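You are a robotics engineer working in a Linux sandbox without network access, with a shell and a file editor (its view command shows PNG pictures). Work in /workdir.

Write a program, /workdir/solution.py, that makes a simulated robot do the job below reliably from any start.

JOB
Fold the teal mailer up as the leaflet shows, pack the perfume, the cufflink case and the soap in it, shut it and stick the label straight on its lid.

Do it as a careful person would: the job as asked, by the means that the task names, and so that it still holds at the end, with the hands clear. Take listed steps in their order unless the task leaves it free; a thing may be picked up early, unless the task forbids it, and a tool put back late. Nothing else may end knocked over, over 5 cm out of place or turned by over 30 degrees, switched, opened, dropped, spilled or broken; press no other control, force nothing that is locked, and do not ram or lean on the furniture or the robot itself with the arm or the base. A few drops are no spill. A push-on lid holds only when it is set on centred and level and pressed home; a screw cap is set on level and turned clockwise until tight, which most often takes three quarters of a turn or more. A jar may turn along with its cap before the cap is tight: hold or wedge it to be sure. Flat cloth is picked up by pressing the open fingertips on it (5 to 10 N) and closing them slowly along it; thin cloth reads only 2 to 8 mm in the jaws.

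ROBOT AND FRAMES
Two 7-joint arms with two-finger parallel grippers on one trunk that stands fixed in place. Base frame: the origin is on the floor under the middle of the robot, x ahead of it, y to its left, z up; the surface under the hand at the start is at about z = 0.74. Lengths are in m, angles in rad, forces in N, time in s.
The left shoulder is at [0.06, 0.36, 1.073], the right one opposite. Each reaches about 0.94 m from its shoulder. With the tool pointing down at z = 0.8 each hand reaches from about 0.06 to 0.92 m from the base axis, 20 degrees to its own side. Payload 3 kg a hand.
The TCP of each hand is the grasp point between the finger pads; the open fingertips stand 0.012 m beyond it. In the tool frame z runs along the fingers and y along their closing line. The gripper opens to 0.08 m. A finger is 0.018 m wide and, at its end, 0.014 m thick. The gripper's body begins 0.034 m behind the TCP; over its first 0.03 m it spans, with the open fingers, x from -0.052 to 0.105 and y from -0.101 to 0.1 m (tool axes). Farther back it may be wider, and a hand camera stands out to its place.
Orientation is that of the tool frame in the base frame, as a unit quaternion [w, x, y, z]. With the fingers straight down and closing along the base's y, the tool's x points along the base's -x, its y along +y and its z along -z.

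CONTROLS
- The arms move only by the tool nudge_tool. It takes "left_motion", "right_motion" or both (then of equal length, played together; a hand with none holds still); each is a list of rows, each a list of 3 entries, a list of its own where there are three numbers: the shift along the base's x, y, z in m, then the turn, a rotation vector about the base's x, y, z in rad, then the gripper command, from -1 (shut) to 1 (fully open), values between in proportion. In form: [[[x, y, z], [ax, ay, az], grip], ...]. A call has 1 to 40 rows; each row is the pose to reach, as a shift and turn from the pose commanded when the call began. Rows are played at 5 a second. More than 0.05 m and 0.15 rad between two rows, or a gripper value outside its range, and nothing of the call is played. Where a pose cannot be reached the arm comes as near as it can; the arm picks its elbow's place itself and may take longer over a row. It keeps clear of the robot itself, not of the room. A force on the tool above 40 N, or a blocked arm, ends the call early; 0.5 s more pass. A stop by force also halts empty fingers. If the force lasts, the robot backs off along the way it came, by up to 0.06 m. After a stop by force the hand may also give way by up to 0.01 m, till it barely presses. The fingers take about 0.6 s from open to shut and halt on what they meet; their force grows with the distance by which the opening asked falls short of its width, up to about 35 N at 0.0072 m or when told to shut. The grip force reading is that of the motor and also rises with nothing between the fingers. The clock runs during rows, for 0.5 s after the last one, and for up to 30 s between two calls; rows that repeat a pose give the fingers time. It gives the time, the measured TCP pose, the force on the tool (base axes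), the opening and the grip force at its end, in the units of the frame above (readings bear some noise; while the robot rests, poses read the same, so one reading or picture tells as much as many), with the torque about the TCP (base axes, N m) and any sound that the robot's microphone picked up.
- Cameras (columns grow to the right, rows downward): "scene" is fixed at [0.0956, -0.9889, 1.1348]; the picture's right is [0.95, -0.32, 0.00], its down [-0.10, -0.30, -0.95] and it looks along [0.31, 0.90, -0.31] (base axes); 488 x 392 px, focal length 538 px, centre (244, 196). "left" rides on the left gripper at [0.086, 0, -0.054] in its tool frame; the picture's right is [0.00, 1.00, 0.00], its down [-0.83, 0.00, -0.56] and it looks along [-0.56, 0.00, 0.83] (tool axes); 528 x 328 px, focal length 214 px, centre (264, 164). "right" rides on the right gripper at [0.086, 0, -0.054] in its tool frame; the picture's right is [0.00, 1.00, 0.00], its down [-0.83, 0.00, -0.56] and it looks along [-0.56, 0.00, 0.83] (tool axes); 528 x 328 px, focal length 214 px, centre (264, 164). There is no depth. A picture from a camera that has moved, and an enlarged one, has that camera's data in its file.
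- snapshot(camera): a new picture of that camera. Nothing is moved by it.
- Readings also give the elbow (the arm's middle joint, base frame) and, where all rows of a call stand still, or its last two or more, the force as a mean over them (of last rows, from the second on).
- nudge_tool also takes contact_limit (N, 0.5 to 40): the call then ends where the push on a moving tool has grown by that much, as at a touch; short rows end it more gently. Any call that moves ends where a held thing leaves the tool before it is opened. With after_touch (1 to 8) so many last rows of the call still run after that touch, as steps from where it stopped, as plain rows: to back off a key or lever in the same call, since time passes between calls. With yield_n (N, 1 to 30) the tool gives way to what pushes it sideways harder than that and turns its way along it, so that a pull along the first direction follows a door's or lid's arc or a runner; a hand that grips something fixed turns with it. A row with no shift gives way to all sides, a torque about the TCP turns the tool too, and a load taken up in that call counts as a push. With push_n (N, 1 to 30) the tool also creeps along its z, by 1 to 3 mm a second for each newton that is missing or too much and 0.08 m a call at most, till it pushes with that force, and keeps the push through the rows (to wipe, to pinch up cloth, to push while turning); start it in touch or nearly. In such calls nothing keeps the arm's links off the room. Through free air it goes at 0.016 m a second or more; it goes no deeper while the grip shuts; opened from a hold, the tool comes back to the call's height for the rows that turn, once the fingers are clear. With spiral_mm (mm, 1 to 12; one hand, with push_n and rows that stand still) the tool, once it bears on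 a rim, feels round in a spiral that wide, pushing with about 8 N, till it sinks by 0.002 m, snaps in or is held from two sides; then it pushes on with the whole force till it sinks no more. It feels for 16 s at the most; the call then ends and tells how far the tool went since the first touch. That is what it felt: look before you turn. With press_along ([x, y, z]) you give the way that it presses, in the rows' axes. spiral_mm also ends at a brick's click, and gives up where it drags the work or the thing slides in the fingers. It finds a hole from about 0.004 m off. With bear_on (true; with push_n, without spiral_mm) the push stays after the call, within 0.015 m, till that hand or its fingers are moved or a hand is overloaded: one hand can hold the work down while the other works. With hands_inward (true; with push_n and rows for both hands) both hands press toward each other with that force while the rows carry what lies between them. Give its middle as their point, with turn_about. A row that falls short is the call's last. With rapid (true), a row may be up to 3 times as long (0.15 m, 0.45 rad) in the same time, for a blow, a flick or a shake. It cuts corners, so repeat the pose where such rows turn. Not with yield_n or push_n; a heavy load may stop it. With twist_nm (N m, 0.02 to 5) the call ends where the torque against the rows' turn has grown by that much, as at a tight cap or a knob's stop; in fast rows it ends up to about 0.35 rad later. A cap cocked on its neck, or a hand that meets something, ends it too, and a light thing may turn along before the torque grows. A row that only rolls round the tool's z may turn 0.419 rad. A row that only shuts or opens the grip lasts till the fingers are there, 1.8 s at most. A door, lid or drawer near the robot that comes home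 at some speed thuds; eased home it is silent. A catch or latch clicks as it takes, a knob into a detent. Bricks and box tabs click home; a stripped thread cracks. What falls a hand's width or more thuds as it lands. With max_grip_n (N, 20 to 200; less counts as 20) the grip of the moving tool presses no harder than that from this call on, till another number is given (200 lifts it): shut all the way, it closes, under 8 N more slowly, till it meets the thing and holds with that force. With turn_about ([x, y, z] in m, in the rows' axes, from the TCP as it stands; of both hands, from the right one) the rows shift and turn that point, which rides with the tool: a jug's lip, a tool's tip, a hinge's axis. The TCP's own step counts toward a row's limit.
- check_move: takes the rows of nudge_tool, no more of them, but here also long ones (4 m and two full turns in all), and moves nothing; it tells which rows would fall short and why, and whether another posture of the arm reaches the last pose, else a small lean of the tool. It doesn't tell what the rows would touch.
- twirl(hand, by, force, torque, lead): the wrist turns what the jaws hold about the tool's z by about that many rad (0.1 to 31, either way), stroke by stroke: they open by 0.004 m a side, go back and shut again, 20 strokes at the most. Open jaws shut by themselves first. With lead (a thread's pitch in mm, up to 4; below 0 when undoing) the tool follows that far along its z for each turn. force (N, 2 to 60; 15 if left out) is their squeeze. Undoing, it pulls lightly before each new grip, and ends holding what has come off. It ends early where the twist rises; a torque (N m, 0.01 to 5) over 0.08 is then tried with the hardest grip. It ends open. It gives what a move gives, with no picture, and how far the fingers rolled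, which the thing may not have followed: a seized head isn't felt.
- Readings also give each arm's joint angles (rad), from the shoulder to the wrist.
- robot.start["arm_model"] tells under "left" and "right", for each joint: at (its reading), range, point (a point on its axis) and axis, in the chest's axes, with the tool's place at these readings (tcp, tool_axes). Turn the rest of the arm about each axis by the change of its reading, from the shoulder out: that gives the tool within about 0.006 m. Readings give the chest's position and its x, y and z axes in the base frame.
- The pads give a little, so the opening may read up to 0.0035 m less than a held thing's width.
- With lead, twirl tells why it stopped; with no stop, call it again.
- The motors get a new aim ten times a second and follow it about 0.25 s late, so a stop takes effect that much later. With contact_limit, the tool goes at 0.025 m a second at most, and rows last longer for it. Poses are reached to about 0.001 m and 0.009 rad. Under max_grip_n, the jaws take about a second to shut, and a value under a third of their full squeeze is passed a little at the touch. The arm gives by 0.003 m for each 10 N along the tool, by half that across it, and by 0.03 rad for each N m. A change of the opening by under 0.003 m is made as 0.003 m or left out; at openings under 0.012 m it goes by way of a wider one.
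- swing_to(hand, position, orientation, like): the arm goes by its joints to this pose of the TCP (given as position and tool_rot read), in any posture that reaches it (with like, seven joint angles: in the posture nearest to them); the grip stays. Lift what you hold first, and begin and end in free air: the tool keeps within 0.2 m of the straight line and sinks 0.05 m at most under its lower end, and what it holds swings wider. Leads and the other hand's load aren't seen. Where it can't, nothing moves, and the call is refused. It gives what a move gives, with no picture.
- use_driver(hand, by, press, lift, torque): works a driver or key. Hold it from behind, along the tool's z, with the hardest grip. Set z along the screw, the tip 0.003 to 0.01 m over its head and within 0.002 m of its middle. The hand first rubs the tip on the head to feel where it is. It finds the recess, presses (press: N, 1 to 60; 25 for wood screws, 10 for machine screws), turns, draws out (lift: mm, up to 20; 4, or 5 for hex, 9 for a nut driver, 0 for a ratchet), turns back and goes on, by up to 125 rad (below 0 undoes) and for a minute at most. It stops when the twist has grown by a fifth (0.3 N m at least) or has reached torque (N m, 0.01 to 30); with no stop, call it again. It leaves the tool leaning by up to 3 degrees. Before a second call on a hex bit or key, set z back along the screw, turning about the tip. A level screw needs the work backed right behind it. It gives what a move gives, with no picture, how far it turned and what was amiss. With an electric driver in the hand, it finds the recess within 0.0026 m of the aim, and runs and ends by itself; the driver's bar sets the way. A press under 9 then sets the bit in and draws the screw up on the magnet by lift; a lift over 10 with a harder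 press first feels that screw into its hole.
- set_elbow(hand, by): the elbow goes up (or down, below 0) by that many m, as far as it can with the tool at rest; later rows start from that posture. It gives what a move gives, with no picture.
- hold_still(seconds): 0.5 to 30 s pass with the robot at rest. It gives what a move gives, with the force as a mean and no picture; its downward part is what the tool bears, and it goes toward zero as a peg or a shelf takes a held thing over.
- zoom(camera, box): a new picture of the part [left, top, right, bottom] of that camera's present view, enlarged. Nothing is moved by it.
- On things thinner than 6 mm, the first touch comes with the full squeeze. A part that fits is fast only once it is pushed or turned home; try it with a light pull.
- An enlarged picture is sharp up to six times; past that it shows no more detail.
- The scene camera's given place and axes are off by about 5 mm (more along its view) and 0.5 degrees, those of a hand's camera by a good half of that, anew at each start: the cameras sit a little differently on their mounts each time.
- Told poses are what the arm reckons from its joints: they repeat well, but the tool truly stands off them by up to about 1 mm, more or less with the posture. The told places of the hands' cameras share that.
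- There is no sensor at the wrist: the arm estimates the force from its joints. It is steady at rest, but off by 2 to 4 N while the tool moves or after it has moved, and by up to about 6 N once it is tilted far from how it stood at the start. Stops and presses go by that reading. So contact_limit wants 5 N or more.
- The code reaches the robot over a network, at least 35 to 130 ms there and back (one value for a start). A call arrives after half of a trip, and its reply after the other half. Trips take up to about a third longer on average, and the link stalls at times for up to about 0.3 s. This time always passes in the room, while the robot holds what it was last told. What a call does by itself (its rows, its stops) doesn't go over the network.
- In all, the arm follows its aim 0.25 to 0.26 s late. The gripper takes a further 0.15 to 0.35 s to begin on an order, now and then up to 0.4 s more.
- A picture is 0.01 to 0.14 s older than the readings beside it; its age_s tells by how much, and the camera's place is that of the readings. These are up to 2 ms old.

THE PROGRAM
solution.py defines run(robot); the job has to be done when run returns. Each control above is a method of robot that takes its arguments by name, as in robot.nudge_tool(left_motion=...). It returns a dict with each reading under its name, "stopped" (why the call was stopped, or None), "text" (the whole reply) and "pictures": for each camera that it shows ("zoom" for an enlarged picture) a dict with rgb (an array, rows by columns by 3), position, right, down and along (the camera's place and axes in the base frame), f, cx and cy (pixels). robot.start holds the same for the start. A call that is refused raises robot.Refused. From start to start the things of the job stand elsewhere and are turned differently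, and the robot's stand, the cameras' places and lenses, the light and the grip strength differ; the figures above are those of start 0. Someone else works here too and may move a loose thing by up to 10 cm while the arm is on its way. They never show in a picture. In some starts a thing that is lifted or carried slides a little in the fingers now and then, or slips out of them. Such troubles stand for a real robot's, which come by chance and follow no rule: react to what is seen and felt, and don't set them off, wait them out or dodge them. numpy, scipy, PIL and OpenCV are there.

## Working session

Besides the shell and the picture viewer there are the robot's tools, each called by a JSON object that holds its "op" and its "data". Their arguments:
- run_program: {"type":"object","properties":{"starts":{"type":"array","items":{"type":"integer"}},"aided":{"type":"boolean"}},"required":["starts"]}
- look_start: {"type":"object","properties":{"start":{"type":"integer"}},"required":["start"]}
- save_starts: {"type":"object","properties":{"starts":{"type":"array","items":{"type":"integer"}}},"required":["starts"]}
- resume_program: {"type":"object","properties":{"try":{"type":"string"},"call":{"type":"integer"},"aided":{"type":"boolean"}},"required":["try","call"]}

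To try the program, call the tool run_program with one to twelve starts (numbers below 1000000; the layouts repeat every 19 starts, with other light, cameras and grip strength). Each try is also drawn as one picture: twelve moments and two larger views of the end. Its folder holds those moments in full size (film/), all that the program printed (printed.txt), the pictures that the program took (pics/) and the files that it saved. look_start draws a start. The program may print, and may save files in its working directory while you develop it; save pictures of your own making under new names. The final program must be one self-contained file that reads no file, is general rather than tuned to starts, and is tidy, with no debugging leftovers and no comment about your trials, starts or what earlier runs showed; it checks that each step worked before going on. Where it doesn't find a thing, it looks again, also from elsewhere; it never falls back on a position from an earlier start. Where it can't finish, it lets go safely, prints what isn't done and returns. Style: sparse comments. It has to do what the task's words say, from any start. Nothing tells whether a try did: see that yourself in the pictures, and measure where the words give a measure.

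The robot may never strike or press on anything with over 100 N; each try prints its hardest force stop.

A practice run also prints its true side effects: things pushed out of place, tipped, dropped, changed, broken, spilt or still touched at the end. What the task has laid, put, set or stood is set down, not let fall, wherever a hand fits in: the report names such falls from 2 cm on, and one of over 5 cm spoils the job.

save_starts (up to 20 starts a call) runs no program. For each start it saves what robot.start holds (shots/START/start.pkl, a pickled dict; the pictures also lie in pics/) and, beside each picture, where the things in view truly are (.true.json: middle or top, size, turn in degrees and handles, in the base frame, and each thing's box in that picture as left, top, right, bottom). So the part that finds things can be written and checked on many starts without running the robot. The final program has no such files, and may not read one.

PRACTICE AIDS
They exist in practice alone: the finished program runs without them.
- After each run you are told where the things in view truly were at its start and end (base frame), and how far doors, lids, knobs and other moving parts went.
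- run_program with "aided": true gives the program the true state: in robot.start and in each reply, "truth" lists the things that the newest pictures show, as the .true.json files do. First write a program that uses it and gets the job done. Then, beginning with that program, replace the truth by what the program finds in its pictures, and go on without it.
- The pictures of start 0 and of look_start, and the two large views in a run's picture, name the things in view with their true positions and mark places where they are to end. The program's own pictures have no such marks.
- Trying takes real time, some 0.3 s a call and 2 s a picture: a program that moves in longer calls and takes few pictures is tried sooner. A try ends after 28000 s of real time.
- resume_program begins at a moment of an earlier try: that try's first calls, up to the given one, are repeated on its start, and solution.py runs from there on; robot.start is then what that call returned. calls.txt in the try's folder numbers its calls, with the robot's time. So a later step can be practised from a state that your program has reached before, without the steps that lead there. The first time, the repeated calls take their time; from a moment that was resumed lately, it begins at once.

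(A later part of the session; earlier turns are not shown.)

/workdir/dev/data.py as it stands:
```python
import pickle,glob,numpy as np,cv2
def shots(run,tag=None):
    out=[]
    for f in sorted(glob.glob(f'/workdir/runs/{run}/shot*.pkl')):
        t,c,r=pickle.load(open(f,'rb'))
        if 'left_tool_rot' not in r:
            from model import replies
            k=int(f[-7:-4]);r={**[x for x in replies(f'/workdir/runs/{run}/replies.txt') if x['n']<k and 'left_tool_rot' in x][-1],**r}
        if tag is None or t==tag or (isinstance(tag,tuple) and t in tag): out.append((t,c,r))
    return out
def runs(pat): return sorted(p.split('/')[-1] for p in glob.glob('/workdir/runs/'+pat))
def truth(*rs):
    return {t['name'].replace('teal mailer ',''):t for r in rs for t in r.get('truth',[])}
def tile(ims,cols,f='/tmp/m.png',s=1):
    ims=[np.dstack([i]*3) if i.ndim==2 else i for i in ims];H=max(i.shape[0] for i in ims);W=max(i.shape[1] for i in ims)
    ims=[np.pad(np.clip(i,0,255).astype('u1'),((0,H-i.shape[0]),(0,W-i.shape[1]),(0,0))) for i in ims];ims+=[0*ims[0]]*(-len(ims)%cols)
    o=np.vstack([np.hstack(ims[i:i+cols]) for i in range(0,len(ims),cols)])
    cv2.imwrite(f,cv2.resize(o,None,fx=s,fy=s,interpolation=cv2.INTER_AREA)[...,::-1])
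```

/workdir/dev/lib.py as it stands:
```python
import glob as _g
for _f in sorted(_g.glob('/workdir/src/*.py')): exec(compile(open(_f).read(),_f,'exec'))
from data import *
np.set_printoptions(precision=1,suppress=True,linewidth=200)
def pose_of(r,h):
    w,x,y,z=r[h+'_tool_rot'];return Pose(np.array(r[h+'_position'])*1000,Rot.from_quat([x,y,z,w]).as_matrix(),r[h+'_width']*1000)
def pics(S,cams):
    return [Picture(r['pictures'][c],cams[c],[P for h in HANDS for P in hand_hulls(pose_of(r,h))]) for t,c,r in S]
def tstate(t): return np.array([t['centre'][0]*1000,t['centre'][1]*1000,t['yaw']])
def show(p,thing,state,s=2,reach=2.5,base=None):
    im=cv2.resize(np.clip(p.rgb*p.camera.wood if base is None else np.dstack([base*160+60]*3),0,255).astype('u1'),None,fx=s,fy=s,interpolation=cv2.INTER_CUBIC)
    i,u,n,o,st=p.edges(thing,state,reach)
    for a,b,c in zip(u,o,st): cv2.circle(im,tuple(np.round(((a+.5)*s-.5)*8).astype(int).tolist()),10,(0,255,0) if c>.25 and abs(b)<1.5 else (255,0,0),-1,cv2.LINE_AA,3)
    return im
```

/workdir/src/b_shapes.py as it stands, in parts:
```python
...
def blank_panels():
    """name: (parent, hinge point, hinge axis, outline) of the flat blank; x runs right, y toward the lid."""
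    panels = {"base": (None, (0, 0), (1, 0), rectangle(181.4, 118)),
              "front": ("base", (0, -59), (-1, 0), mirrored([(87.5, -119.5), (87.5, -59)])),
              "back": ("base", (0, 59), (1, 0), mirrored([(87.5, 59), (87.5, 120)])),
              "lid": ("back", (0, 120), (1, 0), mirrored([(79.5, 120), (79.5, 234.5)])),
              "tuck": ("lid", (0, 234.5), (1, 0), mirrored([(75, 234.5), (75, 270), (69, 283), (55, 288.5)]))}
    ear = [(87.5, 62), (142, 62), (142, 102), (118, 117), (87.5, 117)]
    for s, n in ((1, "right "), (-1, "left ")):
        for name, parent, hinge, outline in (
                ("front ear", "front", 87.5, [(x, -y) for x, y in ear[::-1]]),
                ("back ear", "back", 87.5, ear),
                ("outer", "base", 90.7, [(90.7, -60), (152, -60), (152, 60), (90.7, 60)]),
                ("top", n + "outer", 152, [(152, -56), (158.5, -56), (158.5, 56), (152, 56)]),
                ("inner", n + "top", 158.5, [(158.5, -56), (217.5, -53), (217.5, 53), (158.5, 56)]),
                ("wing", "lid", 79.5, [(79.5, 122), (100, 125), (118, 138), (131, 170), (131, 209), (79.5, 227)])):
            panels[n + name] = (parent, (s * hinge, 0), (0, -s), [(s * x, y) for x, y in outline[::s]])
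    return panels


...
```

```bash
cd /workdir; cat dev/core0.py dev/dbg.py
```

```text
import re
import numpy as np
from scipy.spatial.transform import Rotation as Rot

HANDS = ("left", "right")
TIP = 12.4


def rot(axis, deg):
    a = np.array({"x": (1, 0, 0), "y": (0, 1, 0), "z": (0, 0, 1)}[axis] if isinstance(axis, str) else axis, float)
    return Rot.from_rotvec(a / np.linalg.norm(a) * np.radians(deg)).as_matrix()


def sind(a):
    return np.sin(np.radians(a))


def cosd(a):
    return np.cos(np.radians(a))


def down(cam, *leans):
    """Fingers down, camera toward azimuth cam; each lean (azimuth, angle) tips the wrist that way."""
    R = rot("z", cam) @ np.diag([1.0, -1.0, -1.0])
    for az, ang in leans:
        R = rot((-sind(az), cosd(az), 0), ang) @ R
    return R


class Trouble(Exception):
    pass


class Pose:
    """TCP (mm), tool axes and jaw opening (mm)."""

    def __init__(self, p, R, w=0.0):
        self.p, self.R, self.w = np.array(p, float), R, w

    def shifted(self, d):
        return Pose(self.p + d, self.R, self.w)

    def up(self, dz):
        return self.shifted((0, 0, dz))

    def jaws(self, w):
        return Pose(self.p, self.R, w)

    def toward(self, o, t):
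        v = Rot.from_matrix(o.R @ self.R.T).as_rotvec()
        return Pose(self.p + (o.p - self.p) * t, Rot.from_rotvec(v * t).as_matrix() @ self.R, self.w + (o.w - self.w) * t)

    def gap(self, o):
        return np.linalg.norm(o.p - self.p), Rot.from_matrix(o.R @ self.R.T).magnitude()


class Frame:
    """A frame on the table; with side -1 its x is mirrored."""

    def __init__(self, o, yaw, side=1):
        self.o, self.yaw, self.side = np.array(o, float), yaw, side
        self.R = rot("z", yaw) @ np.diag([side, 1.0, 1.0])

    def facing(self, side):
        return Frame(self.o, self.yaw, side)

    def world(self, p):
        return np.asarray(p, float) @ self.R.T + self.o

    def local(self, p):
        return (np.asarray(p, float) - self.o) @ self.R

    def pose(self, p, R, w=0.0, at=(0, 0, 0)):
        """The pose that puts the tool point `at` (from the fingertips' middle) on the local point p."""
        p = np.asarray(p, float) - R @ (np.array(at, float) + (0, 0, TIP))
        return Pose(self.world(p), self.R @ R @ np.diag([1.0, self.side, 1.0]), w)


class Chain:
    """Kinematics of one arm, in mm."""

    def __init__(self, start, h):
        m = start["arm_model"][h]
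        C, c = np.array(start["chest axes"]).T, np.array(start["chest position"])
        self.at, self.range = np.array(m["at"]), np.array(m["range"])
        self.point = (np.array(m["point"]) @ C.T + c) * 1000
        self.axis = np.array(m["axis"]) @ C.T
        self.axis /= np.linalg.norm(self.axis, axis=1)[:, None]
        self.tcp, self.R = (C @ m["tcp"] + c) * 1000, C @ np.array(m["tool_axes"]).T

    def forward(self, q):
        R, t, points, axes = np.eye(3), np.zeros(3), [], []
        for p, a, Q in zip(self.point, self.axis, Rot.from_rotvec(self.axis * (q - self.at)[:, None]).as_matrix()):
            points.append(R @ p + t)
            axes.append(R @ a)
            t, R = t + R @ (p - Q @ p), R @ Q
        return R @ self.tcp + t, R @ self.R, np.array(points), np.array(axes)

    def follow(self, q, pose, steps=3):
        q = np.array(q, float)
        for _ in range(steps):
            p, R, points, axes = self.forward(q)
            J = np.vstack([np.cross(axes, p - points).T / 300, axes.T])
            e = np.r_[(pose.p - p) / 300, Rot.from_matrix(pose.R @ R.T).as_rotvec()]
            q += J.T @ np.linalg.solve(J @ J.T + 1e-3 * np.eye(6), e)
        return q

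    def margin(self, q):
        return np.minimum(q - self.range[:, 0], self.range[:, 1] - q)

    def trace(self, q, path):
        """The joint angles along a path, as the arm would pick them."""
        a, out = Pose(*self.forward(q)[:2]), []
        for b in path:
            n = int(max(np.array(a.gap(b)) / (40, 0.15))) + 1
            for i in range(n):
                q = self.follow(q, a.toward(b, (i + 1) / n), 2)
                out.append(q)
            a = b
        return np.array(out)

    def postures(self, q, n=5, step=0.35):
        """Other joint angles that leave the tool where it is."""
        pose, out = Pose(*self.forward(q)[:2]), []
        for sign in (1, -1):
            x, way = q, None
            for _ in range(n):
                p, _, points, axes = self.forward(x)
                v = np.linalg.svd(np.vstack([np.cross(axes, p - points).T / 300, axes.T]))[2][-1]
                way = v * (sign if way is None else np.sign(v @ way))
                x = self.follow(x + step * way, pose)
                out.append(x)
        return out


class Arms:
    def __init__(self, robot):
        self.robot, self.last = robot, robot.start
        self.cmd = {h: self.measured(h) for h in HANDS}
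        self.chain = {h: Chain(robot.start, h) for h in HANDS}

    def joints(self, h):
        return np.array(self.last[h + "_joint angles"])

    def route(self, h, a, b, n=6):
        """Poses from a to b that lean the tool directly and roll it the way its last joint allows."""
        lean = Rot.align_vectors([b.R[:, 2]], [a.R[:, 2]])[0].as_rotvec()
        short = np.degrees(Rot.from_matrix((Rot.from_rotvec(lean).as_matrix() @ a.R).T @ b.R).as_rotvec()[2])
        q = self.joints(h)
        sense = np.sign(self.chain[h].axis[6] @ self.chain[h].R[:, 2])
        wound = q[6] + q[4] * np.cos(q[5]) - self.chain[h].range[6].mean()
        roll = min((short, short - 360 * np.sign(short)), key=lambda r: abs(wound + sense * np.radians(r)))
        n = int(max(np.linalg.norm(b.p - a.p) / 40, np.hypot(np.linalg.norm(lean), np.radians(roll)) / 0.135)) + 1
        return [Pose(a.p + (b.p - a.p) * t, Rot.from_rotvec(lean * t).as_matrix() @ a.R @ rot("z", roll * t), b.w)
                for t in np.arange(1, n + 1) / n]

    def measured(self, h):
        w, x, y, z = self.last[h + "_tool_rot"]
        return Pose(np.array(self.last[h + "_position"]) * 1000, Rot.from_quat([x, y, z, w]).as_matrix(),
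                    min(80.0, max(0.0, self.last[h + "_width"] * 1000)))

    def force(self, h):
        return np.array(self.last.get(h + "_mean force", self.last[h + "_wrist_force"]))

    def rows(self, h, poses):
        c = self.cmd[h]
        return [[((q.p - c.p) / 1000).tolist(), Rot.from_matrix(q.R @ c.R.T).as_rotvec().tolist(),
                 float(np.clip(q.w / 40 - 1, -1, 1))] for q in poses]

    def move(self, paths, step=40.0, turn=0.14, carrying=False, **opts):
        paths = {h: p if isinstance(p, list) else [p] for h, p in paths.items()}
        n = max(len(p) for p in paths.values())
        paths = {h: [self.cmd[h]] + p + p[-1:] * (n - len(p)) for h, p in paths.items()}
        fine = {h: [] for h in paths}
        for i in range(n):
            gaps = np.array([p[i].gap(p[i + 1]) for p in paths.values()])
            k = max(1, int(np.ceil((gaps / (step, turn)).max() - 1e-6)))
            for h, p in paths.items():
                fine[h] += [p[i].toward(p[i + 1], (j + 1) / k) for j in range(k)]
        i, total = 0, len(next(iter(fine.values())))
        while i < total:
            part = {h: f[i:i + 40] for h, f in fine.items()}
            self.last = self.robot.nudge_tool(**{h + "_motion": self.rows(h, f) for h, f in part.items()}, **opts)
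            why, short = self.last["stopped"] or "", "out of reach" in self.last["text"]
            row = re.search(r"stopped in row (\d+)", self.last["text"])
            for h, f in part.items():
                self.cmd[h] = f[min(int(row[1]), len(f)) - 1 if row else -1]
            for h in HANDS:
                now = self.measured(h).jaws(self.cmd[h].w)
                off = now.gap(self.cmd[h])[0] > 1.3 + 1.0 * max(0, np.linalg.norm(self.force(h)) - 1.5)
                if off or short or why:
                    if off and not (short or why): print('resync',h,np.round(now.p-self.cmd[h].p,1))
                    self.cmd[h] = now
            if "left the tool" in why and not carrying:
                print('(left the tool)')
                i += max(1, int(row[1]) - 1) if row else 40
            elif short or (why and not carrying and "contact_limit" not in opts):
                raise Trouble(extra(self.last))
            elif why:
                return False
            else:
                i += 40
        return True

    def prepare(self, h, path):
        """In free air, take a posture from which the path stays inside the joints' ranges."""
        chain, now = self.chain[h], self.joints(h)

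        def worth(q):
            Q = chain.trace(q, path)
            return min(0.5, np.delete(chain.margin(Q), 3, 1).min()) - 0.1 * np.abs(Q[:, 4]).max() - 0.05 * np.linalg.norm(q - now)

        stay = worth(now)
        if stay < 0.3:
            score, q = max(((worth(q), q) for q in chain.postures(now)), key=lambda s: s[0])
            print('prepare',h,round(stay,2),round(score,2),np.round(now,1),np.round(q,1))
            if score > stay + 0.08:
                self.swing(h, self.cmd[h], like=q.tolist())

    def swing(self, h, q, **kw):
        x, y, z, w = Rot.from_matrix(q.R).as_quat()
        self.last = self.robot.swing_to(hand=h, position=(q.p / 1000).tolist(), orientation=[w, x, y, z], **kw)
        self.cmd[h] = q.jaws(self.cmd[h].w)

KNOWN=('stops so far','enlarged','time_s','left_','right_','chest','left joints allow','right joints allow')
def extra(r):
    return ' | '.join(l for l in r['text'].split('\n') if not l.startswith(KNOWN))
def truth(r):
    return {t['name'].replace('teal mailer ',''):t for t in r.get('truth',[])}
def ab(n): return ''.join(w[0] for w in n.split()).upper() if n!='lid' else 'LID'
_seen={}
def angles(r):
    T=truth(r);m=T.get('teal mailer');v={ab(n):round(t['now']) for n,t in T.items() if 'now' in t}
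    s=' '.join(f"{n}={a}" for n,a in v.items() if abs(a-_seen.get(n,0))>=1);_seen.update(v)
    if m:
        M=np.r_[np.array(m['centre'])*1000,m['yaw'],m['tilt']]
        if np.abs(M-_seen.get('M',0)).max()>1.5: _seen['M']=M;s+=' M='+','.join(f'{x:.0f}' for x in M)
    return s
def tframe(r):
    m=truth(r)['teal mailer'];return Frame([m['centre'][0]*1000,m['centre'][1]*1000,740],m['yaw'])
def log(A,tag,hands=HANDS):
    s=f"{tag} t={A.last['time_s']}"
    for h in hands:
        m=A.measured(h);c=A.cmd[h]
        s+=f" {h[0]}:F={np.round(A.force(h)).astype(int).tolist()} w={m.w:.0f}"
    print(s.replace(', ',','),angles(A.last),extra(A.last))
def zoomat(A,X,r_mm,cam='scene'):
    if cam=='scene':
        if not hasattr(A,'sc'): A.sc=(A.robot.start['pictures'].get('scene') or A.robot.snapshot(camera='scene')['pictures']['scene'])
        p=A.sc
    else: p=A.robot.snapshot(camera=cam)['pictures'][cam]
    d=np.array(X)/1000-p['position'];z=d@p['along'];u=np.array([d@p['right'],d@p['down']])/z*p['f']+[p['cx'],p['cy']]
    H,W=p['rgb'].shape[:2];r=min(r_mm/1000/z*p['f'],H/2-1);rx=r*W/H
    u=np.clip(u,[rx,r],[W-rx,H-r])
    return A.robot.zoom(camera=cam,box=[int(u[0]-rx),int(u[1]-r),int(u[0]+rx),int(u[1]+r)])
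def ease(q,hs=(25,10,4,1.5,0)): return [q.up(h) for h in hs]
def peek(A,X,r,cam='scene'):
    A.last['truth']=zoomat(A,X,r,cam).get('truth',[])
class Rec:
    def __init__(s,r): s.r=r;s.start=r.start;s.Refused=r.Refused;s.n=0;s.tag='';s.f=open('replies.txt','w')
    def __getattr__(s,k):
        def f(**kw):
            s.n+=1;o=getattr(s.r,k)(**kw);s.f.write(f'== {s.n} {k}\n'+o.get('text','')+'\n');s.f.flush()
            if k=='snapshot':
                import pickle;pickle.dump((getattr(s,'tag',''),kw['camera'],dict(o)),open(f'shot{s.n:03d}.pkl','wb'))
            return o
        return f
def run(robot):
    robot=Rec(robot);A=Arms(robot)
    try: main(A,robot)
    except Trouble as e: print('TROUBLE call',robot.n,e)
```

```bash
cd /workdir; cat dev/ops.py dev/steps.py
```

```text
def pry(F, hinge, y, r, w=0.0, top=30):
    """A finger's flat side bears on a flap's edge and carries it up."""
    P = lambda x, z: F.pose((x, y, z), down(-90), w, (0, 13.6 + w / 2, 0))
    return ([P(hinge + r + 8, z) for z in (30, 12, 4, 1, 0)] + [P(hinge + r, 0)]
            + [P(hinge + (r - 5 + a / 30) * cosd(a), (r - 5 + a / 30) * sind(a)) for a in (0, 0, 3, 8, 15, 22, 30, 40, 49, 58) if a <= top])


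def behind(F, rows):
    return [F.pose((x, 59 + r * cosd(a) + 14 * sind(a), r * sind(a) - 14 * cosd(a)), down(180 + az, (az, lean)))
            for a, r, x, az, lean in rows]


BACK1 = ((21, 120, 83, 0, 67), (30, 115, 83, 0, 74), (45, 110, 83, 0, 78), (60, 100, 83, 3, 78), (75, 90, 82, 14, 75),
         (90, 78, 80, 28, 70), (104, 68, 76, 40, 65))
BACK2 = ((45, 105, 83, 0, 78), (60, 100, 83, 3, 78), (75, 90, 82, 14, 75), (90, 78, 80, 28, 70), (105, 66, 76, 40, 62),
         (120, 56, 70, 45, 50), (132, 52, 64, 45, 40), (143, 50, 62, 45, 35), (151, 50, 60, 45, 31), (158, 50, 58, 45, 28))


def back_path(F):
    return pry(F, 80, 190, 51, top=58) + [F.pose(p, down(cam, (0, lean))) for *p, cam, lean in (
        (150, 190, 35, -100, 5), (150, 180, 10, 180, 42), (126, 175, 7, 180, 42), (112, 205, 10, 180, 48), (98, 170, 14, 180, 54),
        (90, 205, 17, 180, 58), (84, 180, 21, 180, 61))]


def press(q, by=9):
    return [q.up(h) for h in (25, 10, 4, 1.5, 0, -3, -6, -9, -12) if h >= -by]


EARS = {1: ((-48, 44, 0, 0, 40), (-24, 43, 0, 0, 42), (0, 42, 0, 0, 43), (20, 42, 0, 0, 44), (40, 42, 0, 0, 45), (58, 42, -6, -5, 45), (74, 42, -22, -15, 42),
            (88, 42, -40, -25, 34), (102, 43, -58, -35, 24), (116, 44, -72, -45, 18), (128, 46, -84, -55, 15), (139, 48, -90, -65, 15)),
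        -1: ((-50, 44, -100, 0, 0), (-25, 42, -100, -70, 4), (0, 40, -100, -70, 10), (20, 40, -100, -60, 12), (40, 40, -100, -45, 12), (58, 40, -96, -30, 12),
             (74, 39, -90, -15, 12), (88, 39, -82, 0, 12), (102, 39, -72, 10, 12), (116, 41, -62, 20, 12), (128, 43, -54, 30, 12),
             (139, 45, -48, 40, 12))}


def ear_path(F, end):
    """One corner of the shut fingers swings an ear in; end is 1 at the back and -1 at the front."""
    Q = rot("x", -3 * end)
    path = []
    for a, r, cam, az, lean in EARS[end]:
        p = (87.5, 59 * end, 0) + Q @ (r * cosd(a) + 1.5 * sind(a), end * (1.5 * cosd(a) - r * sind(a)), 33)
        path.append(F.pose(p, down(cam, (az, lean)), 0, (-8, 13.6, 0)))
    return path


def pinch_pose(F):
    return F.pose((-52, -59, 42), down(180, (180, 36)), 0)


def side_pry(F):
    P = lambda x, z: F.pose((x, -2, z), down(-90), 0, (0, 13.6, 0))
    path = [P(226, z) for z in (30, 12, 4, 1, 0)] + [P(217.5, 0)]
    path += [P(155 + (57.5 + a / 30) * cosd(a), (57.5 + a / 30) * sind(a)) for a in (0, 0, 3, 8, 15, 22, 30, 42, 54, 66, 78, 90, 96)]
    return path + [P(170, 64), P(200, 70)]


def inner_point(a, b, r, off=1.5):
    """A point on the inner wall's outer face, with the outer wall raised by a and the inner one by b."""
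    top = a + max(0.14 * (b - a), 0.75 * (b - a) - 55)
    return (90.7 + 61.3 * cosd(a) + 6.5 * cosd(top) + r * cosd(b) + off * sind(b), -2,
            1.5 + 61.3 * sind(a) + 6.5 * sind(top) + r * sind(b) - off * cosd(b))


def side_lift(F):
    P = lambda a, b, r, w: F.pose(inner_point(a, b, r, 0), down(-90, (0, 90 - b)), w)
    path = [P(0, 56, 85, 48), P(0, 56, 60, 48), P(0, 58, 40, 48), P(0, 58, 40, 0)]
    path += [P(a, 58 + 0.46 * a, 40, 0) for a in (8, 20, 32, 44, 56, 68, 80, 84)]
    return path + [P(84, 97, 40, 40), P(70, 90, 76, 60)]


def side_raise(F):
    """With the inner wall between the open jaws, the outer finger stands the outer wall up."""
    P = lambda a, lean, w=80: F.pose((90.7 + 53 * cosd(a) + 1.5 * sind(a), -2, 1.5 + 53 * sind(a) - 1.5 * cosd(a)),
                                     down(-90, (0, lean)), w, (0, -w / 2, 0))
    return ([P(18, 42).shifted(F.R @ d) for d in ((70, 0, 70), (35, 0, 30))]
            + [P(18, 42), P(36, 44), P(54, 48), P(72, 52), P(88, 58), P(88, 58, 66), P(88, 57, 52), P(88, 55, 40)])


def side_shut(F):
    """The outer finger backs the outer wall while the inner one rolls the inner wall down."""
    path = []
    for b, r, lean in ((150, 13, 50), (172, 16, 37), (190, 20, 26), (210, 25, 14), (228, 30, 5), (243, 35, 0), (255, 40, 0), (262, 42, 0)):
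        p = inner_point(90, b, r)
        w = (92.6 - p[0]) / cosd(lean)
        path.append(F.pose(p, down(-90, (0, lean)), w, (0, w / 2, 0)))
    return path
def hands(F): return ('left','right') if F.side<0 else ('right','left')
def see(A,side):
    if 'teal mailer' not in truth(A.last): peek(A,(500,0,740),400)
    return tframe(A.last).facing(side)
def back1(A,F):
    W,H=hands(F)
    P=back_path(F);h=F.pose((-70,-30,3),down(-90),80)
    A.move({W:A.route(W,A.cmd[W],P[0].up(60)),H:A.route(H,A.cmd[H],h.up(80))})
    A.move({W:P[:5],H:press(h,6)+[h.up(-8)]})
    A.move({W:P[5:-5]});log(A,'pry')
    A.move({W:P[-5:]},step=10);log(A,'roll',[W])
    A.move({W:behind(F,BACK1)},step=15);log(A,'b',[W])
    A.move({W:behind(F,BACK2[3::-1]+((35,110,160,0,60),))},step=25)
    A.move({H:[h,h.up(25)],W:A.cmd[W].up(70)});log(A,'off')
def front(A,F,top=154):
    W,H=hands(F)
    h=F.pose((-92,31,3),down(110),80)
    P = lambda y, z, lean=0, x=22: F.pose((x, y, z), down(0, (0, lean)), 0, (0, -13.6, 0))
    A.move({W:A.route(W,A.cmd[W],F.pose((200,-100,130),down(0)))+[P(-128,90)],H:A.route(H,A.cmd[H],h.up(30))})
    A.move({W:[P(-128,z) for z in(30,12,4,1,-1.5)],H:press(h,6)+[h.up(-8)]});log(A,'hold')
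    z0=A.measured(W).p[2]-P(0,0).p[2]+.4
    A.move({W:[P(y,z0) for y in(-128,-128,-124,-120,-118.5,-117,-115.5)]})
    r=-((A.measured(W).p-P(-59,0).p)@F.R)[1]
    A.move({W:[P(-59-(r-3.4-a/9)*cosd(a),z0+(r-3.4-a/9)*sind(a)) for a in(0,3,9,17,26,34)]});log(A,'pry')
    A.move({W:[P(-120,22),P(-126,10),P(-126,3),P(-124,z0)]+[P(-59-r+d,z0) for d in(0,1.5,3,4.5)]})
    y0=((A.measured(W).p-P(0,0).p)@F.R)[1]+58.5;print(np.round([z0,r,y0],1))
    A.move({W:[P(y0-59*cosd(a)+i,59*sind(a)-o) for a,i,o in((12,4,8),(18,4,8),(26,4,8),(36,3,8),(48,2,8),(58,0,9))]});log(A,'pry2')
    A.move({W:[P(-112,36),P(-124,22,0,45),P(-124,12,0,72),P(-121,8,0,72)]})
    A.move({W:[P(y0 - 59 * cosd(a), 59 * sind(a) - 11, max(0, a - 40) / 2,72) for a in (22, 35, 48, 62, 76, 90)]},step=12);log(A,'90')
    if _seen['FW']<60: raise Trouble('front')
    Q=lambda a:P(y0-47*cosd(a),47*sind(a)+2,25,72)
    A.move({W:[Q(a) for a in(104,118,130,140,148,top)]},step=12);log(A,'top',[W])
    A.move({W:[Q(top)]*25});log(A,'held',[W]);print(np.round((A.measured(W).p-Q(top).p)@F.R,1))
    A.move({W:[Q(b) for b in(140,120,100,85,75)]+[Q(75).up(60)]},step=20)
    A.move({H:[h,h.up(80)]});log(A,'off')
def back2(A,F):
    W,H=hands(F)
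    h=F.pose((-203,0,3),down(180),76);B=behind(F,((35,110,170,0,66),(33,110,95,0,74))+BACK2)
    A.move({H:A.route(H,A.cmd[H],h.up(80)),W:A.route(W,A.cmd[W],F.pose((230,60,130),down(180,(0,40))))})
    A.prepare(W,B)
    A.move({H:press(h,6)+[h.up(-8)],W:B[0]})
    A.move({W:B[1:]},step=15);log(A,'B',[W])
    A.move({W:B[-1:]*25});log(A,'held');print(np.round((A.measured(W).p-B[-1].p)@F.R,1))
    A.move({W:B[-2:4:-1]+behind(F,((72,80,110,20,68),(70,90,190,10,60)))},step=25)
    A.move({H:[h,h.up(5)]});log(A,'rel')
def ears(A,F):
    W,H=hands(F)
    P=ear_path(F,1);out=F.R@(25,0,50)
    A.move({W:A.route(W,A.cmd[W],P[0].shifted(out).up(40))});A.prepare(W,P)
    A.move({W:[P[0].shifted(out/2),P[0]]})
    A.move({W:P[1:]+P[-1:]*6},step=12);log(A,'be',[W])
    A.move({W:P[-2:4:-1]+[P[5].shifted(F.R@(25,0,0)),P[5].shifted(F.R@(45,0,50))]},step=20);log(A,'rel',[W])
    P=ear_path(F,-1)
    A.move({W:[P[0].up(70).shifted(F.R@(30,0,0)),P[0].up(40),P[0]]})
    A.move({W:P[1:]+P[-1:]*6},step=12);log(A,'fe',[W])
    A.move({W:P[-2:4:-1]+[P[5].shifted(F.R@(10,0,0)),P[5].shifted(F.R@(20,0,60))]},step=20);log(A,'rel')
def feel(A,W,T,r):
    A.move({W:[T(r+9,z) for z in(30,12,4,1,-1.5)]})
    z0=A.measured(W).p[2]-T(0,0).p[2]+.5
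    A.move({W:[T(r+d,z0) for d in(9,9,4.5,1,-1,-2.5,-4)]})
    e=(A.measured(W).p-T(0,0).p)@(T(1,0).p-T(0,0).p);print('feel',round(z0,1),round(e,1))
    return e,z0
def side(A,F):
    W,H=hands(F);P=side_pry(F)
    A.move({W:A.route(W,A.cmd[W],P[0].up(50))});A.prepare(W,P+side_lift(F)+side_raise(F));print('CALL',A.robot.n)
    T=lambda x,z:F.pose((x,-2,z),down(-90),0,(0,13.6,0))
    r,z0=feel(A,W,T,217.5);r-=155
    A.move({W:[T(155+(r-3.6+a/50)*cosd(a),z0+(r-3.6+a/50)*sind(a)) for a in(0,3,8,15,22,30,42,54,66,78,90,96)]+[T(170,64),T(200,70)]});log(A,'pry')
    A.move({W:side_lift(F)},step=15);log(A,'lift')
    P=side_raise(F)
    A.move({W:P[:2]})
    A.move({W:P[2:4]},step=12);log(A,'under')
    A.move({W:P[4:]},step=12);log(A,'raised');print('CALL',A.robot.n)
    A.move({W:side_shut(F)[:2]},step=8);log(A,'s1');print('CALL',A.robot.n)
def stand(A,F,first=True):
    W,H=hands(F);g=A.cmd[H].up(3)
    Q=lambda a,r=205:F.pose((-55,59+r*cosd(a)+1.5,r*sind(a)),down(180,(180,36)),0,(0,-13.6,0))
    A.move({H:[g,g.jaws(36),g.jaws(36).up(40).shifted(F.R@(-20,-5,0))]});log(A,'free')
    if not first: return
    A.move({H:[F.pose((-75,-60,260),down(180,(180,36))),Q(66,295),Q(52)]})
    A.move({H:[Q(a) for a in(65,75,85,92)]},step=15);log(A,'stand')
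def shut(A,F):
    W,H=hands(F)
    Q=lambda z,w:F.pose((87.5,-2,z),down(-90),w)
    A.move({W:side_shut(F)[2:5]},step=6);log(A,'228',[W])
    A.move({W:side_shut(F)[5:]+[Q(22,13)]},step=6);log(A,'rolled',[W])
    A.move({W:[Q(z,13) for z in(20,18,16)]+[Q(16,8.7)]*3+[Q(z,8.7) for z in(14,12)]});log(A,'click',[W])
    A.move({W:[Q(z,8.7) for z in(10,8,8,8)]});log(A,'home',[W])
    A.move({W:[Q(19,8.7)]})
    A.move({W:[Q(19,30),Q(100,30)]});log(A,'up',[W])
def pinch(A,F):
    W,H=hands(F)
    g=pinch_pose(F)
    A.move({H:A.route(H,A.cmd[H],g.jaws(36).up(55))+[g.jaws(36),g,g,g,g,g.up(-1.5),g.up(-3)]});log(A,'pinch')
def unpinch(A,F):
    W,H=hands(F);g=A.cmd[H].up(3)
    A.move({H:[g,g.jaws(36),g.jaws(36).up(70)]});log(A,'unpinch')
```

```bash
cd /workdir; cat dev/steps2.py dev/e9.py mk py last zs; cat dev/model.py dev/off.py
```

```text
GOODS={'soap':(52,36,18,50),'cufflink case':(50,40,20,-3),'perfume':(80,30,22,-53)}
def pack(A,F):
    W='left'
    A.move({'right':F.pose((230,-20,200),down(-90),30)})
    for n,(L,B,Hh,x) in GOODS.items():
        peek(A,(480,220,740),300)
        if n not in truth(A.last): A.last['truth']=A.robot.snapshot(camera='left')['truth']
        t=truth(A.last)[n];yaw=(t['yaw']+90)%180+90
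        G=Frame([t['centre'][0]*1000,t['centre'][1]*1000,740],yaw)
        g=G.pose((0,0,Hh-10),down(0),B+24)
        A.move({W:A.route(W,A.cmd[W],g.up(100))+[g.up(20),g,g]})
        A.move({W:[g.jaws(0)]},max_grip_n=20);log(A,'grip',[W])
        d=F.pose((x,0,Hh+2.5),down(-90),0)
        A.move({W:[g.jaws(0).up(85),d.up(75).shifted(F.R@(-200,-30,0)),d.up(75).shifted(F.R@(0,-20,0)),d.up(66)]},carrying=True);A.move({W:d},step=6);log(A,'down',[W])
        A.move({W:[d.jaws(B+5),d.jaws(B+5).up(85)]},max_grip_n=200)
def wing(A,F):
    W,H=hands(F)
    g=F.pose((18,60,208),down(180,(180,32)))
    N=lambda x,y,w:F.pose((x,y,122),down(180,(0,85)),w,(0,-w/2,0))
    P=[N(124,72,0).shifted(F.R@(0,14,0))]
    P+=[N(79.5+r*cosd(a)+1.5*sind(a),60-r*sind(a)+1.5*cosd(a)+o,w) for a,r,o,w in((0,43,13.5,0),(20,44,13.5,0),(40,45,13.5,0),(60,46,13.5,20),(78,47,13.5,40),(92,47,13.5,44),(108,35,0,44),(124,36,0,36),(140,37,0,27),(152,37,0,20),(160,37,0,15))]
    A.move({H:A.route(H,A.cmd[H],F.pose((-200,-30,280),down(180,(180,30)),50)),W:A.route(W,A.cmd[W],F.pose((230,0,260),down(-90,(0,30))))})
    A.move({H:[g.jaws(50).up(60)],W:A.route(W,A.cmd[W],N(200,40,0).up(40))})
    A.prepare(W,P)
    A.move({H:[g.jaws(50),g,g,g,g,g.up(-2)],W:[P[0].shifted(F.R@(40,0,0))]*5+[P[0]]});log(A,'hold')
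    A.move({W:P[1:4]},step=10);log(A,'40')
    A.move({W:P[4:8]},step=10);log(A,'108')
    A.move({W:P[8:]+P[-1:]*15},step=6);log(A,'160')
    A.move({W:[N(44,36,40),N(60,26,50),N(130,26,50)]},step=20)
    A.move({H:[g,g.jaws(50),g.jaws(50).up(60)]});log(A,'rel')
def tuck(A,F):
    W,H=hands(F)
    S=lambda a,w,x=60,dz=0:F.pose((x,60-38*sind(a),177+38*cosd(a)+dz),rot('x',a)@down(180,(0,90)),w)
    def P(a,T,lean,d=35):
        b=a+T
        return F.pose((10,59-114.5*sind(a)-d*sind(b)+1.5*cosd(b),62.5+114.5*cosd(a)+d*cosd(b)+1.5*sind(b)),down(180,(-90,lean)),0,(0,13.5,0))
    B=lambda x,y,z:F.pose((x,y,z),down(180,(0,68)),0,(0,-13.6,0))
    A.move({H:P(0,88,0).up(90).shifted(F.R@(-70,0,0)),W:[A.cmd[W].up(40),S(0,50,125)]})
    R=[S(0,50),S(0,0),S(0,0,dz=-3)]+[S(a,0,dz=-3) for a in range(11,89,11)]
    A.prepare(W,R)
    A.move({W:R});log(A,'t90')
    A.move({H:[P(0,88,0).up(z) for z in(30,8,0)],W:[S(88,0)]});log(A,'over')
    A.move({W:[S(88,12,dz=4),S(88,12,110,6),S(60,12,150,6),B(140,70,130),B(110,78,70),B(72,78,50)]});log(A,'rel')
    A.move({W:B(72,61,50)},step=6);log(A,'stop');print('CALL',A.robot.n)
    A.move({H:[P(*r) for r in((0,90,0),(12,90,3),(25,90,6),(38,92,9),(50,96,12))]},step=10);log(A,'50')
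    A.move({H:[P(*r) for r in((56,104,15),(60,108,15),(64,108,15),(70,106,15))]},step=5);log(A,'in')
    q=A.cmd[H]
    C=lambda a,r=108:F.pose((10,59-r*sind(a),62.5+r*cosd(a)+1.5*sind(a)),down(180),0)
    A.move({H:[q.shifted(F.R@(0,-14,4)),q.shifted(F.R@(0,-20,60)),C(55).shifted(F.R@(0,-15,5))]});log(A,'free')
    A.move({H:[C(a) for a in(66,75,84,88)]},step=5);log(A,'88',[H])
    A.move({H:[C(a) for a in(90,91,92)]+[C(92)]*20},step=5);log(A,'92',[H])
    A.move({H:A.cmd[H].up(90),W:[B(72,75,50),B(150,75,120)]},step=12);log(A,'up');print('CALL',A.robot.n)
    for t in(0.5,10,30,30):
        A.last=A.robot.hold_still(seconds=t)
        peek(A,F.world((0,0,60)),130);print(truth(A.last)['lid']['now'])
def label(A,F):
    peek(A,(550,-400,800),200)
    t=truth(A.last)['label'];L=Frame([t['centre'][0]*1000,t['centre'][1]*1000,740],t['yaw'])
    def lab(tag):
        t=truth(A.last).get('label')
        if t: print(tag,np.round(F.local(np.array(t['centre'])*1000)),t['yaw']-F.yaw,t['tilt'],t['foot_top_z'],A.last['right_width'])
    G=lambda L,x,z,w,lean=73:L.pose((x,-35,z),down(-90,(0,lean)),w)
    D=Frame(F.world((30,2,0)),F.yaw)
    K=lambda x,y,z,lean=0:D.pose((x,y,64+z),down(180,(180,lean)),0,(8*(lean>0),0,0))
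    A.move({'right':A.route('right',A.cmd['right'],G(L,60,190,34)),'left':A.route('left',A.cmd['left'],K(-110,25,90,28))})
    A.prepare('right',[G(L,16,89,34),G(L,16,150,34),G(D,16,150,0,65),G(D,16,84,0,65)])
    A.move({'right':[G(L,50,100,34),G(L,45,89,34)]})
    A.move({'right':[G(L,16,89,w) for w in (34,28,22,16,12,0,0)]},step=8);lab('shut')
    A.move({'right':[G(L,16,105,0),G(L,16,140,0)]},step=6);lab('up')
    A.move({'right':[G(D,16,140,0,65),G(D,16,100,0,65)]},step=25,carrying=True);lab('over')
    A.move({'right':[G(D,16,84,0,65)]},step=5);lab('down');log(A,'down');print('CALL',A.robot.n)
    A.move({'left':[K(-18,10,z,28) for z in(40,12,5,1,-1,-3,-3)]});lab('pinned');log(A,'pin')
    peek(A,D.world((0,0,64)),80)
    A.move({'right':[G(D,16,84,13,65)]*2+[G(D,45,86,13,65),G(D,120,150,13,60)]},step=12);lab('out');log(A,'out')
    peek(A,D.world((0,0,64)),80)
    A.move({'left':[K(-18,10,12,28),K(-18,0,22)]});lab('free')
    A.move({'left':[K(x,y,z) for x in(-18,0,18) for y in(0,27,-27) for z in(12,4,1,-1.5,-3,-3,8)]});lab('pressed');log(A,'pressed')
    A.move({'left':K(-40,0,110)})
    peek(A,D.world((0,0,64)),80);lab('end');log(A,'end')
    peek(A,D.world((-20,0,64)),90,'left')
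SIDE={'left':-1,'right':1}
def stroke(A,d,turn,N,v,w=0,lean=0,spin=1,**kw):
    F=tframe(A.last);c=F.world((0,15,0))
    G=lambda s,t:Frame(c+np.r_[d,0]*t,-90+turn*(t-.5),s).pose((105,0,3),down(-s*turn*(t-.5)*(1-spin),lean),w)
    A.move({h:A.route(h,A.cmd[h],G(s,0).up(15)) for h,s in SIDE.items()});f0={h:A.force(h)[2] for h in HANDS}
    z1=(13.5*abs(sind(lean[0]))+5.3*abs(cosd(lean[0])))*sind(lean[1])
    A.move({h:[G(s,0).up(z+z1) for z in(8,3,1,-1,-2.5,-2.5,-2.5)] for h,s in SIDE.items()})
    z={h:A.measured(h).p[2]-G(s,0).p[2] for h,s in SIDE.items()}
    A.move({h:[G(s,0).up(z[h]-N/2.8)]*2 for h,s in SIDE.items()});f=[A.force(h)[2]-f0[h] for h in HANDS]
    L=np.linalg.norm(d)+abs(turn)*1.8;n=int(L/v*5)+3
    u=np.cumsum(np.minimum(1,np.minimum(np.arange(1,n+1),np.arange(n,0,-1)*2)/4));u/=u[-1];st=''
    try: ok=A.move({h:[G(s,t).up(z[h]-N/2.8) for t in u] for h,s in SIDE.items()},**kw)
    except Trouble as e: ok=False
    if not ok: st=re.sub('[a-z:(),;]+ ?','',extra(A.last))[:30]+f'/{n}'
    A.move({h:A.cmd[h].up(15) for h in HANDS});E=tframe(A.last)
    print(d,turn,'N',N,'v',v,w,lean,spin,np.round(list(z.values()),1),np.round(f),'->',np.round(E.world((0,15,0))-c)[:2],(E.yaw-F.yaw+180)%360-180,st)
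def main(A,robot):
    peek(A,(450,0,740),400)
    stroke(A,(0,-110),0,4,30,0,(90,12))
    for N,v,lean in((4,30,(90,12)),(7,45,(90,12)),(4,30,(0,12)),(4,30,(55,14)),(7,45,(55,14)),(2,30,(55,14))):
        stroke(A,(0,0),-60,N,v,0,lean,0)
        stroke(A,(50,20),0,N,v,0,lean)
        stroke(A,(-50,-20),0,N,v,0,lean)
        stroke(A,(0,0),60,N,v,0,lean,0)
#!/bin/bash
cd /workdir; cat dev/core0.py dev/dbg.py "$@" > solution.py
#!/bin/bash
cd /workdir; PYTHONPATH=/workdir/dev:$PYTHONPATH python3 "$@"
#!/bin/bash
cd /workdir; ls -d runs/* | tail -${1:-1} | head -1
#!/bin/bash
cd /workdir; python3 dev/mont.py /tmp/m.png ${1:-3} ${2:-1} $(./last)/pics/*_zoom.png
"""offline shapes + distances"""
import numpy as np, pickle, re, ast
from scipy.spatial import ConvexHull
def box(x,y,z): return np.array([[a,b,c] for a in x for b in y for c in z],float)
def ring(c,ax,r,n=12):
    ax=np.array(ax,float);u=np.cross(ax,[.3,.5,.8]);u/=np.linalg.norm(u);v=np.cross(ax,u)
    t=np.arange(n)*2*np.pi/n;return np.array(c)+r*(np.cos(t)[:,None]*u+np.sin(t)[:,None]*v)
def cyl(a,b,r,r2=None):
    a,b=np.array(a,float),np.array(b,float);ax=(b-a)/np.linalg.norm(b-a);return np.vstack([ring(a,ax,r),ring(b,ax,r2 or r)])
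def hand_parts(w):
    P={}
    for s,n in ((1,'+'),(-1,'-')):
        h=w/2
        P['tip'+n]=np.vstack([box((-5.3,5.3),(s*h,s*(h+13.5)),(0,)),box((-7.8,7.8),(s*h,s*(h+13.5)),(-1,)),box((-8.8,8.8),(s*h,s*(h+13.5)),(-3.5,-18))])
        P['fin'+n]=np.vstack([box((-8.8,8.8),(s*(h+7),s*(h+15)),(-18,)),box((-10.5,10.5),(s*(h+10),s*(h+24.5)),(-35,-47))])
    P['body']=np.vstack([box((-17,17),(-92,92),(-46.5,)),box((-20,20),(-101,101),(-56,)),box((-29,29),(-96,96),(-118,))])
    P['cw']=box((-52,-30),(-16,16),(-58,-98))
    P['cam']=np.array([[x,y,z] for y in(-13,13) for x,z in((90,-61),(109,-83),(88,-97),(73,-75))],float)
    P['stalk']=np.array([[x,y,z] for y in(-6,6) for x,z in((78,-80),(82,-89),(28,-110),(26,-99))],float)
    P['l7']=cyl((0,0,-125),(0,0,-168),44)
    P['knob']=np.vstack([box((-37,37),(-80,-30),(-133,-165)),box((-22,22),(-92,),(-133,-152))])
    P['cable']=box((-20,8),(40,97),(-118,-138))
    P['l6']=np.vstack([cyl((0,0,-168),(0,0,-285),45),ring((0,0,-302),(0,0,1),30)])
    return P
def hand_world(q,TIP=12.4):
    t=q.p+q.R[:,2]*TIP
    return {k:v@q.R.T+t for k,v in hand_parts(q.w).items()}
def arm_world(ch,j,w,Pose):
    p,R,pts,ax=ch.forward(np.array(j));P=hand_world(Pose(p,R,w))
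    W=pts[4];a5=ax[4]*np.sign(ax[4]@(W-pts[3]));a6=ax[5];T=p-R[:,2]*207
    P['w6']=np.vstack([ring(W-55*a6,a6,30),ring(W-35*a6,a6,48),ring(W+40*a6,a6,48),ring(T,(T-W)/np.linalg.norm(T-W),43)])
    P['lobe']=np.vstack([ring(W+40*a6,a6,52),ring(W+85*a6,a6,45),ring(W-60*a5+128*a6,a6,25),ring(W-200*a5+50*a6,a5,35)])
    P['fore']=cyl(W-160*a5,W-400*a5,56)
    P['elb']=cyl(pts[3]-90*ax[3],pts[3]+90*ax[3],56)
    P['upper']=cyl(pts[0]-[0,0,330],pts[0]+[0,0,40],85)
    P['up2']=cyl(pts[0],pts[2],62)
    return P
def gjk(A,B):
    """distance between hulls (0 if they cross)"""
    from scipy.optimize import nnls
    S=[A.mean(0)-B.mean(0)];v=S[0]
    for _ in range(40):
        w=A[np.argmin(A@v)]-B[np.argmax(B@v)]
        if v@v-v@w<1e-3*np.sqrt(v@v): break
        S.append(w);Q=np.array(S)
        l=nnls(np.vstack([Q.T,np.full(len(S),1e4)]),[0,0,0,1e4])[0];l/=l.sum()
        v=l@Q;S=[s for s,k in zip(S,l) if k>1e-9]
        if v@v<1e-3: return 0.0
    return float(np.sqrt(v@v))
_D=np.random.RandomState(0).randn(600,3);_D/=np.linalg.norm(_D,axis=1)[:,None]
def depth(A,B):
    N=np.vstack([_D,ConvexHull(A).equations[:,:3],-ConvexHull(B).equations[:,:3]])
    return float(((A@N.T).max(0)-(B@N.T).min(0)).min())
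def near(PA,PB,cut=40):
    out=[]
    sb={k:(v.mean(0),np.linalg.norm(v-v.mean(0),axis=1).max()) for k,v in PB.items()}
    for a,A in PA.items():
        ca=A.mean(0);ra=np.linalg.norm(A-ca,axis=1).max()
        for b,B in PB.items():
            v=ca-sb[b][0];n=np.linalg.norm(v)
            if n-ra-sb[b][1]>cut or ((A@v).min()-(B@v).max())/n>cut: continue
            d=gjk(A,B)
            if d==0: d=-depth(A,B)
            if d<cut: out.append((round(d,1),a,b))
    return sorted(out)
def replies(f):
    out=[]
    for blk in open(f).read().split('== ')[1:]:
        d={'text':blk,'n':int(blk.split()[0])}
        for l in blk.split('\n'):
            if ': ' in l:
                k,v=l.split(': ',1)
                try: d[k]=ast.literal_eval(v)
                except Exception: pass
        out.append(d)
    return out
"""offline mailer model, checks and drawing"""
import sys,pickle,numpy as np,cv2
sys.path.insert(0,'/workdir/dev')
from core0 import *
from model import *
def sym(h): return h+[(-x,y) for x,y in h[::-1]]
# name: parent, hinge point, axis, outline
PAN={'base':(None,None,None,sym([(90.7,-59),(90.7,59)])),
 'FW':('base',(0,-59),(-1,0),sym([(87.5,-119.5),(87.5,-59)])),
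 'BW':('base',(0,59),(1,0),sym([(87.5,59),(87.5,120)])),
 'LID':('BW',(0,120),(1,0),sym([(80,120),(80,234.5)])),
 'TF':('LID',(0,234.5),(1,0),sym([(75,234.5),(75,270),(69,283),(55,288.5)]))}
for s,n in((1,'R'),(-1,'L')):
    m=lambda h:[(s*x,y) for x,y in h]
    ear=[(87.5,62),(142,62),(142,102),(118,116),(87.5,117)]
    PAN[n+'FE']=('FW',(s*87.5,0),(0,-s),m([(x,-y) for x,y in ear]))
    PAN[n+'BE']=('BW',(s*87.5,0),(0,-s),m(ear))
    PAN[n+'OW']=('base',(s*90.7,0),(0,-s),m([(90.7,-60),(152,-60),(152,60),(90.7,60)]))
    PAN[n+'WT']=(n+'OW',(s*152,0),(0,-s),m([(152,-56),(158.5,-56),(158.5,56),(152,56)]))
    PAN[n+'IW']=(n+'WT',(s*158.5,0),(0,-s),m([(158.5,-56),(217.5,-53),(220,-43),(220,43),(217.5,53),(158.5,56)]))
    PAN[n+'LW']=('LID',(s*79.5,0),(0,-s),m([(80,122),(100,125),(118,138),(131,170),(131,209),(80,227)]))
def mailer(F,**ang):
    T={'base':(np.eye(3),np.zeros(3))};out={}
    for n,(par,p,a,o) in PAN.items():
        if par:
            Q=rot((*a,0),ang.get(n,0));p=np.array((*p,1.5));R,t=T[par];T[n]=R@Q,t+R@(p-Q@p)
        R,t=T[n];out[n]=F.world(np.array([(x,y,z) for x,y in o for z in(0,3)])@R.T+t)
    return out
ST=pickle.load(open('/workdir/shots/12/start.pkl','rb'))
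CH={h:Chain(ST,h) for h in HANDS}
def hw(q): return hand_world(q)
def low(q):
    P=hw(q);k=min(P,key=lambda k:P[k][:,2].min());return k,round(P[k][:,2].min()-740,1)
def fmt(l,n=4): return ' '.join(f'{a}/{b}:{d:.0f}' for d,a,b in l[:n])
def track(h,poses,q=None):
    """joints along a path from the start posture"""
    ch=CH[h];q=np.array(ch.at if q is None else q);p,R,*_=ch.forward(q);a=Pose(p,R);out=[]
    for b in poses:
        n=int(max(np.array(a.gap(b))/(30,.12)))+1
        for j in range(n): q=ch.follow(q,a.toward(b,(j+1)/n))
        out.append(q);a=b
    return out
def lim(h,q):
    m=CH[h].margin(q);return f'j{m.argmin()+1}:{m.min():.2f}'
def draw(F,scenes,views=('xz','yz','xy'),S=.8,lim=((-260,260),(-220,300),(-10,270)),f='/tmp/m.png'):
    cols=[(150,130,0),(0,0,220),(0,150,0),(120,120,120)];rows=[]
    for sc in scenes:
        row=[]
        for v in views:
            i,j=['xyz'.index(c) for c in v];W=int((lim[i][1]-lim[i][0])*S);H=int((lim[j][1]-lim[j][0])*S);im=np.full((H,W,3),255,'u1')
            for P,c in zip(sc,cols):
                for k,V in P.items():
                    L=F.local(V);u=np.c_[(L[:,i]-lim[i][0])*S,(lim[j][1]-L[:,j])*S]
                    cv2.polylines(im,[cv2.convexHull((u*8).astype('i4'))],True,c,1,cv2.LINE_AA,3)
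            cv2.rectangle(im,(0,0),(W-1,H-1),(200,200,200));row.append(im)
        H=max(r.shape[0] for r in row);rows.append(np.hstack([np.pad(r,((H-r.shape[0],0),(0,0),(0,0)),constant_values=255) for r in row]))
    k=max(1,1500//rows[0].shape[1]);rows+=[0*rows[0]+255]*(-len(rows)%k)
    cv2.imwrite(f,np.vstack([np.hstack(rows[i:i+k]) for i in range(0,len(rows),k)]))
def selfmotion(h,q,pose,n=14,d=.12):
    ch=CH[h];out=[np.array(q)]
    for sg in(1,-1):
        x=np.array(q);prev=None
        for i in range(n):
            p,R,pts,ax=ch.forward(x);J=np.vstack([np.cross(ax,p-pts).T/300,ax.T]);v=np.linalg.svd(J)[2][-1]
            v=v*(np.sign(v@prev) if prev is not None else sg*np.sign(v[0]-v[2]));prev=v
            x=ch.follow(x+d*v,pose);out=out+[x] if sg>0 else [x]+out
    return out
def chk(F,tag,P,H,angs,pre=(),skip=()):
  W,O=('left','right') if F.side<0 else ('right','left')
  Q=track(W,list(pre)+P);qh=track(O,[H.up(100),H])[-1];print(tag,'H',lim(O,qh));AH=arm_world(CH[O],qh,H.w,Pose);sc=[]
  for a,p,q in zip(angs,P[-len(angs):],Q[-len(angs):]):
    M=mailer(F,**a);AW=arm_world(CH[W],q,p.w,Pose);sc.append((M,AW,AH))
    print(list(a.values())[:3],lim(W,q),np.round(q[4:],1),low(p)[0],float(low(p)[1]),'W:',fmt(near(hw(p),M,10)),'| H:',fmt(near({k:v for k,v in hw(H).items() if k[:3]!='tip'},M,8),2),'|',fmt(near(AW,AH,60),1))
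  return sc
```

```bash
cd /workdir; nproc; free -g | head -2; cat /tmp/t1.py; python3 - <<'E'
import re
s=open('src/b_shapes.py').read()
s=s.replace('[(79.5, 122), (100, 125), (118, 138), (131, 170), (131, 209), (79.5, 227)]','[(79.5, 121.5), (98.5, 129), (108.5, 137.5), (122, 155), (131.3, 171), (131.3, 209.5), (79.5, 227.5)]')
s=s.replace('[(75, 234.5), (75, 270), (69, 283), (55, 288.5)]','[(75, 234.5), (75, 270), (69, 282.5), (55, 288.7)]')
s=s.replace('(142, 102), (118, 117), (87.5, 117)]','(142, 102), (117, 115.7), (87.5, 117.7)]')
s=s.replace('(87.5, -119.5), (87.5, -59)','(87.5, -119.8), (87.5, -59)')
open('src/b_shapes.py','w').write(s)
E
cat > /tmp/a.py <<'E'
from lib import *
ims=[]
for run in runs('063*'):
    for t,c,r in shots(run,'v1'): ims.append(r['pictures'][c]['rgb'])
tile(ims,4,s=.75)
E
./py /tmp/a.py
```

```text
2
               total        used        free      shared  buff/cache   available
Mem:               3           0           3           0           0           3
from lib import *
import time
ims=[];acc=0
for n in runs('063*'):
    cams={h:Camera() for h in HANDS};S=shots(n,('v1','v2','v3'));P=pics(S,cams);T=truth(*[r for _,_,r in S]);M=Mailer();t0=time.time()
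    x,m=search(overhead(P[:2],'teal',3),ringed([p[3] for p in M.panels.values()],25),range(-180,180,4));t1=time.time()
    M.state[:3]=x;M.state,q0=fit(M,M.state,P[:2]);e0=M.state[:3]-tstate(T['teal mailer']);t2=time.time()
    q=calibrate(M,P);t3=time.time()
    print(n,round(m,2),round(q0,2),e0,round(q,2),M.state[:3]-tstate(T['teal mailer']),cams['left'].mount,cams['right'].mount,np.diff([t0,t1,t2,t3]))
    P4=pics(shots(n,'v4'),cams);print('   ',[fit(M,M.state,[p])[0][:3]-M.state[:3] for p in P4+P[:2]])
    F=M.frame();X,Y=np.meshgrid(np.arange(-10,230,.25),np.arange(300,-130,-.25))
    for p in P[2:]+P4:
      for s in(1,-1):
        W=F.world(np.stack([s*X,Y,0*X+3],-1));u=p.project(W).astype('f4');w=cv2.remap(p.clear,u[...,0],u[...,1],cv2.INTER_LINEAR)/np.linalg.norm(W-p.position,axis=-1)**6
        acc=acc+np.dstack([cv2.remap(p.rgb*p.camera.wood,u[...,0],u[...,1],cv2.INTER_CUBIC),1+0*w])*w[...,None]
im=acc[...,:3]/acc[...,3:];np.save('/tmp/avg.npy',im)
```

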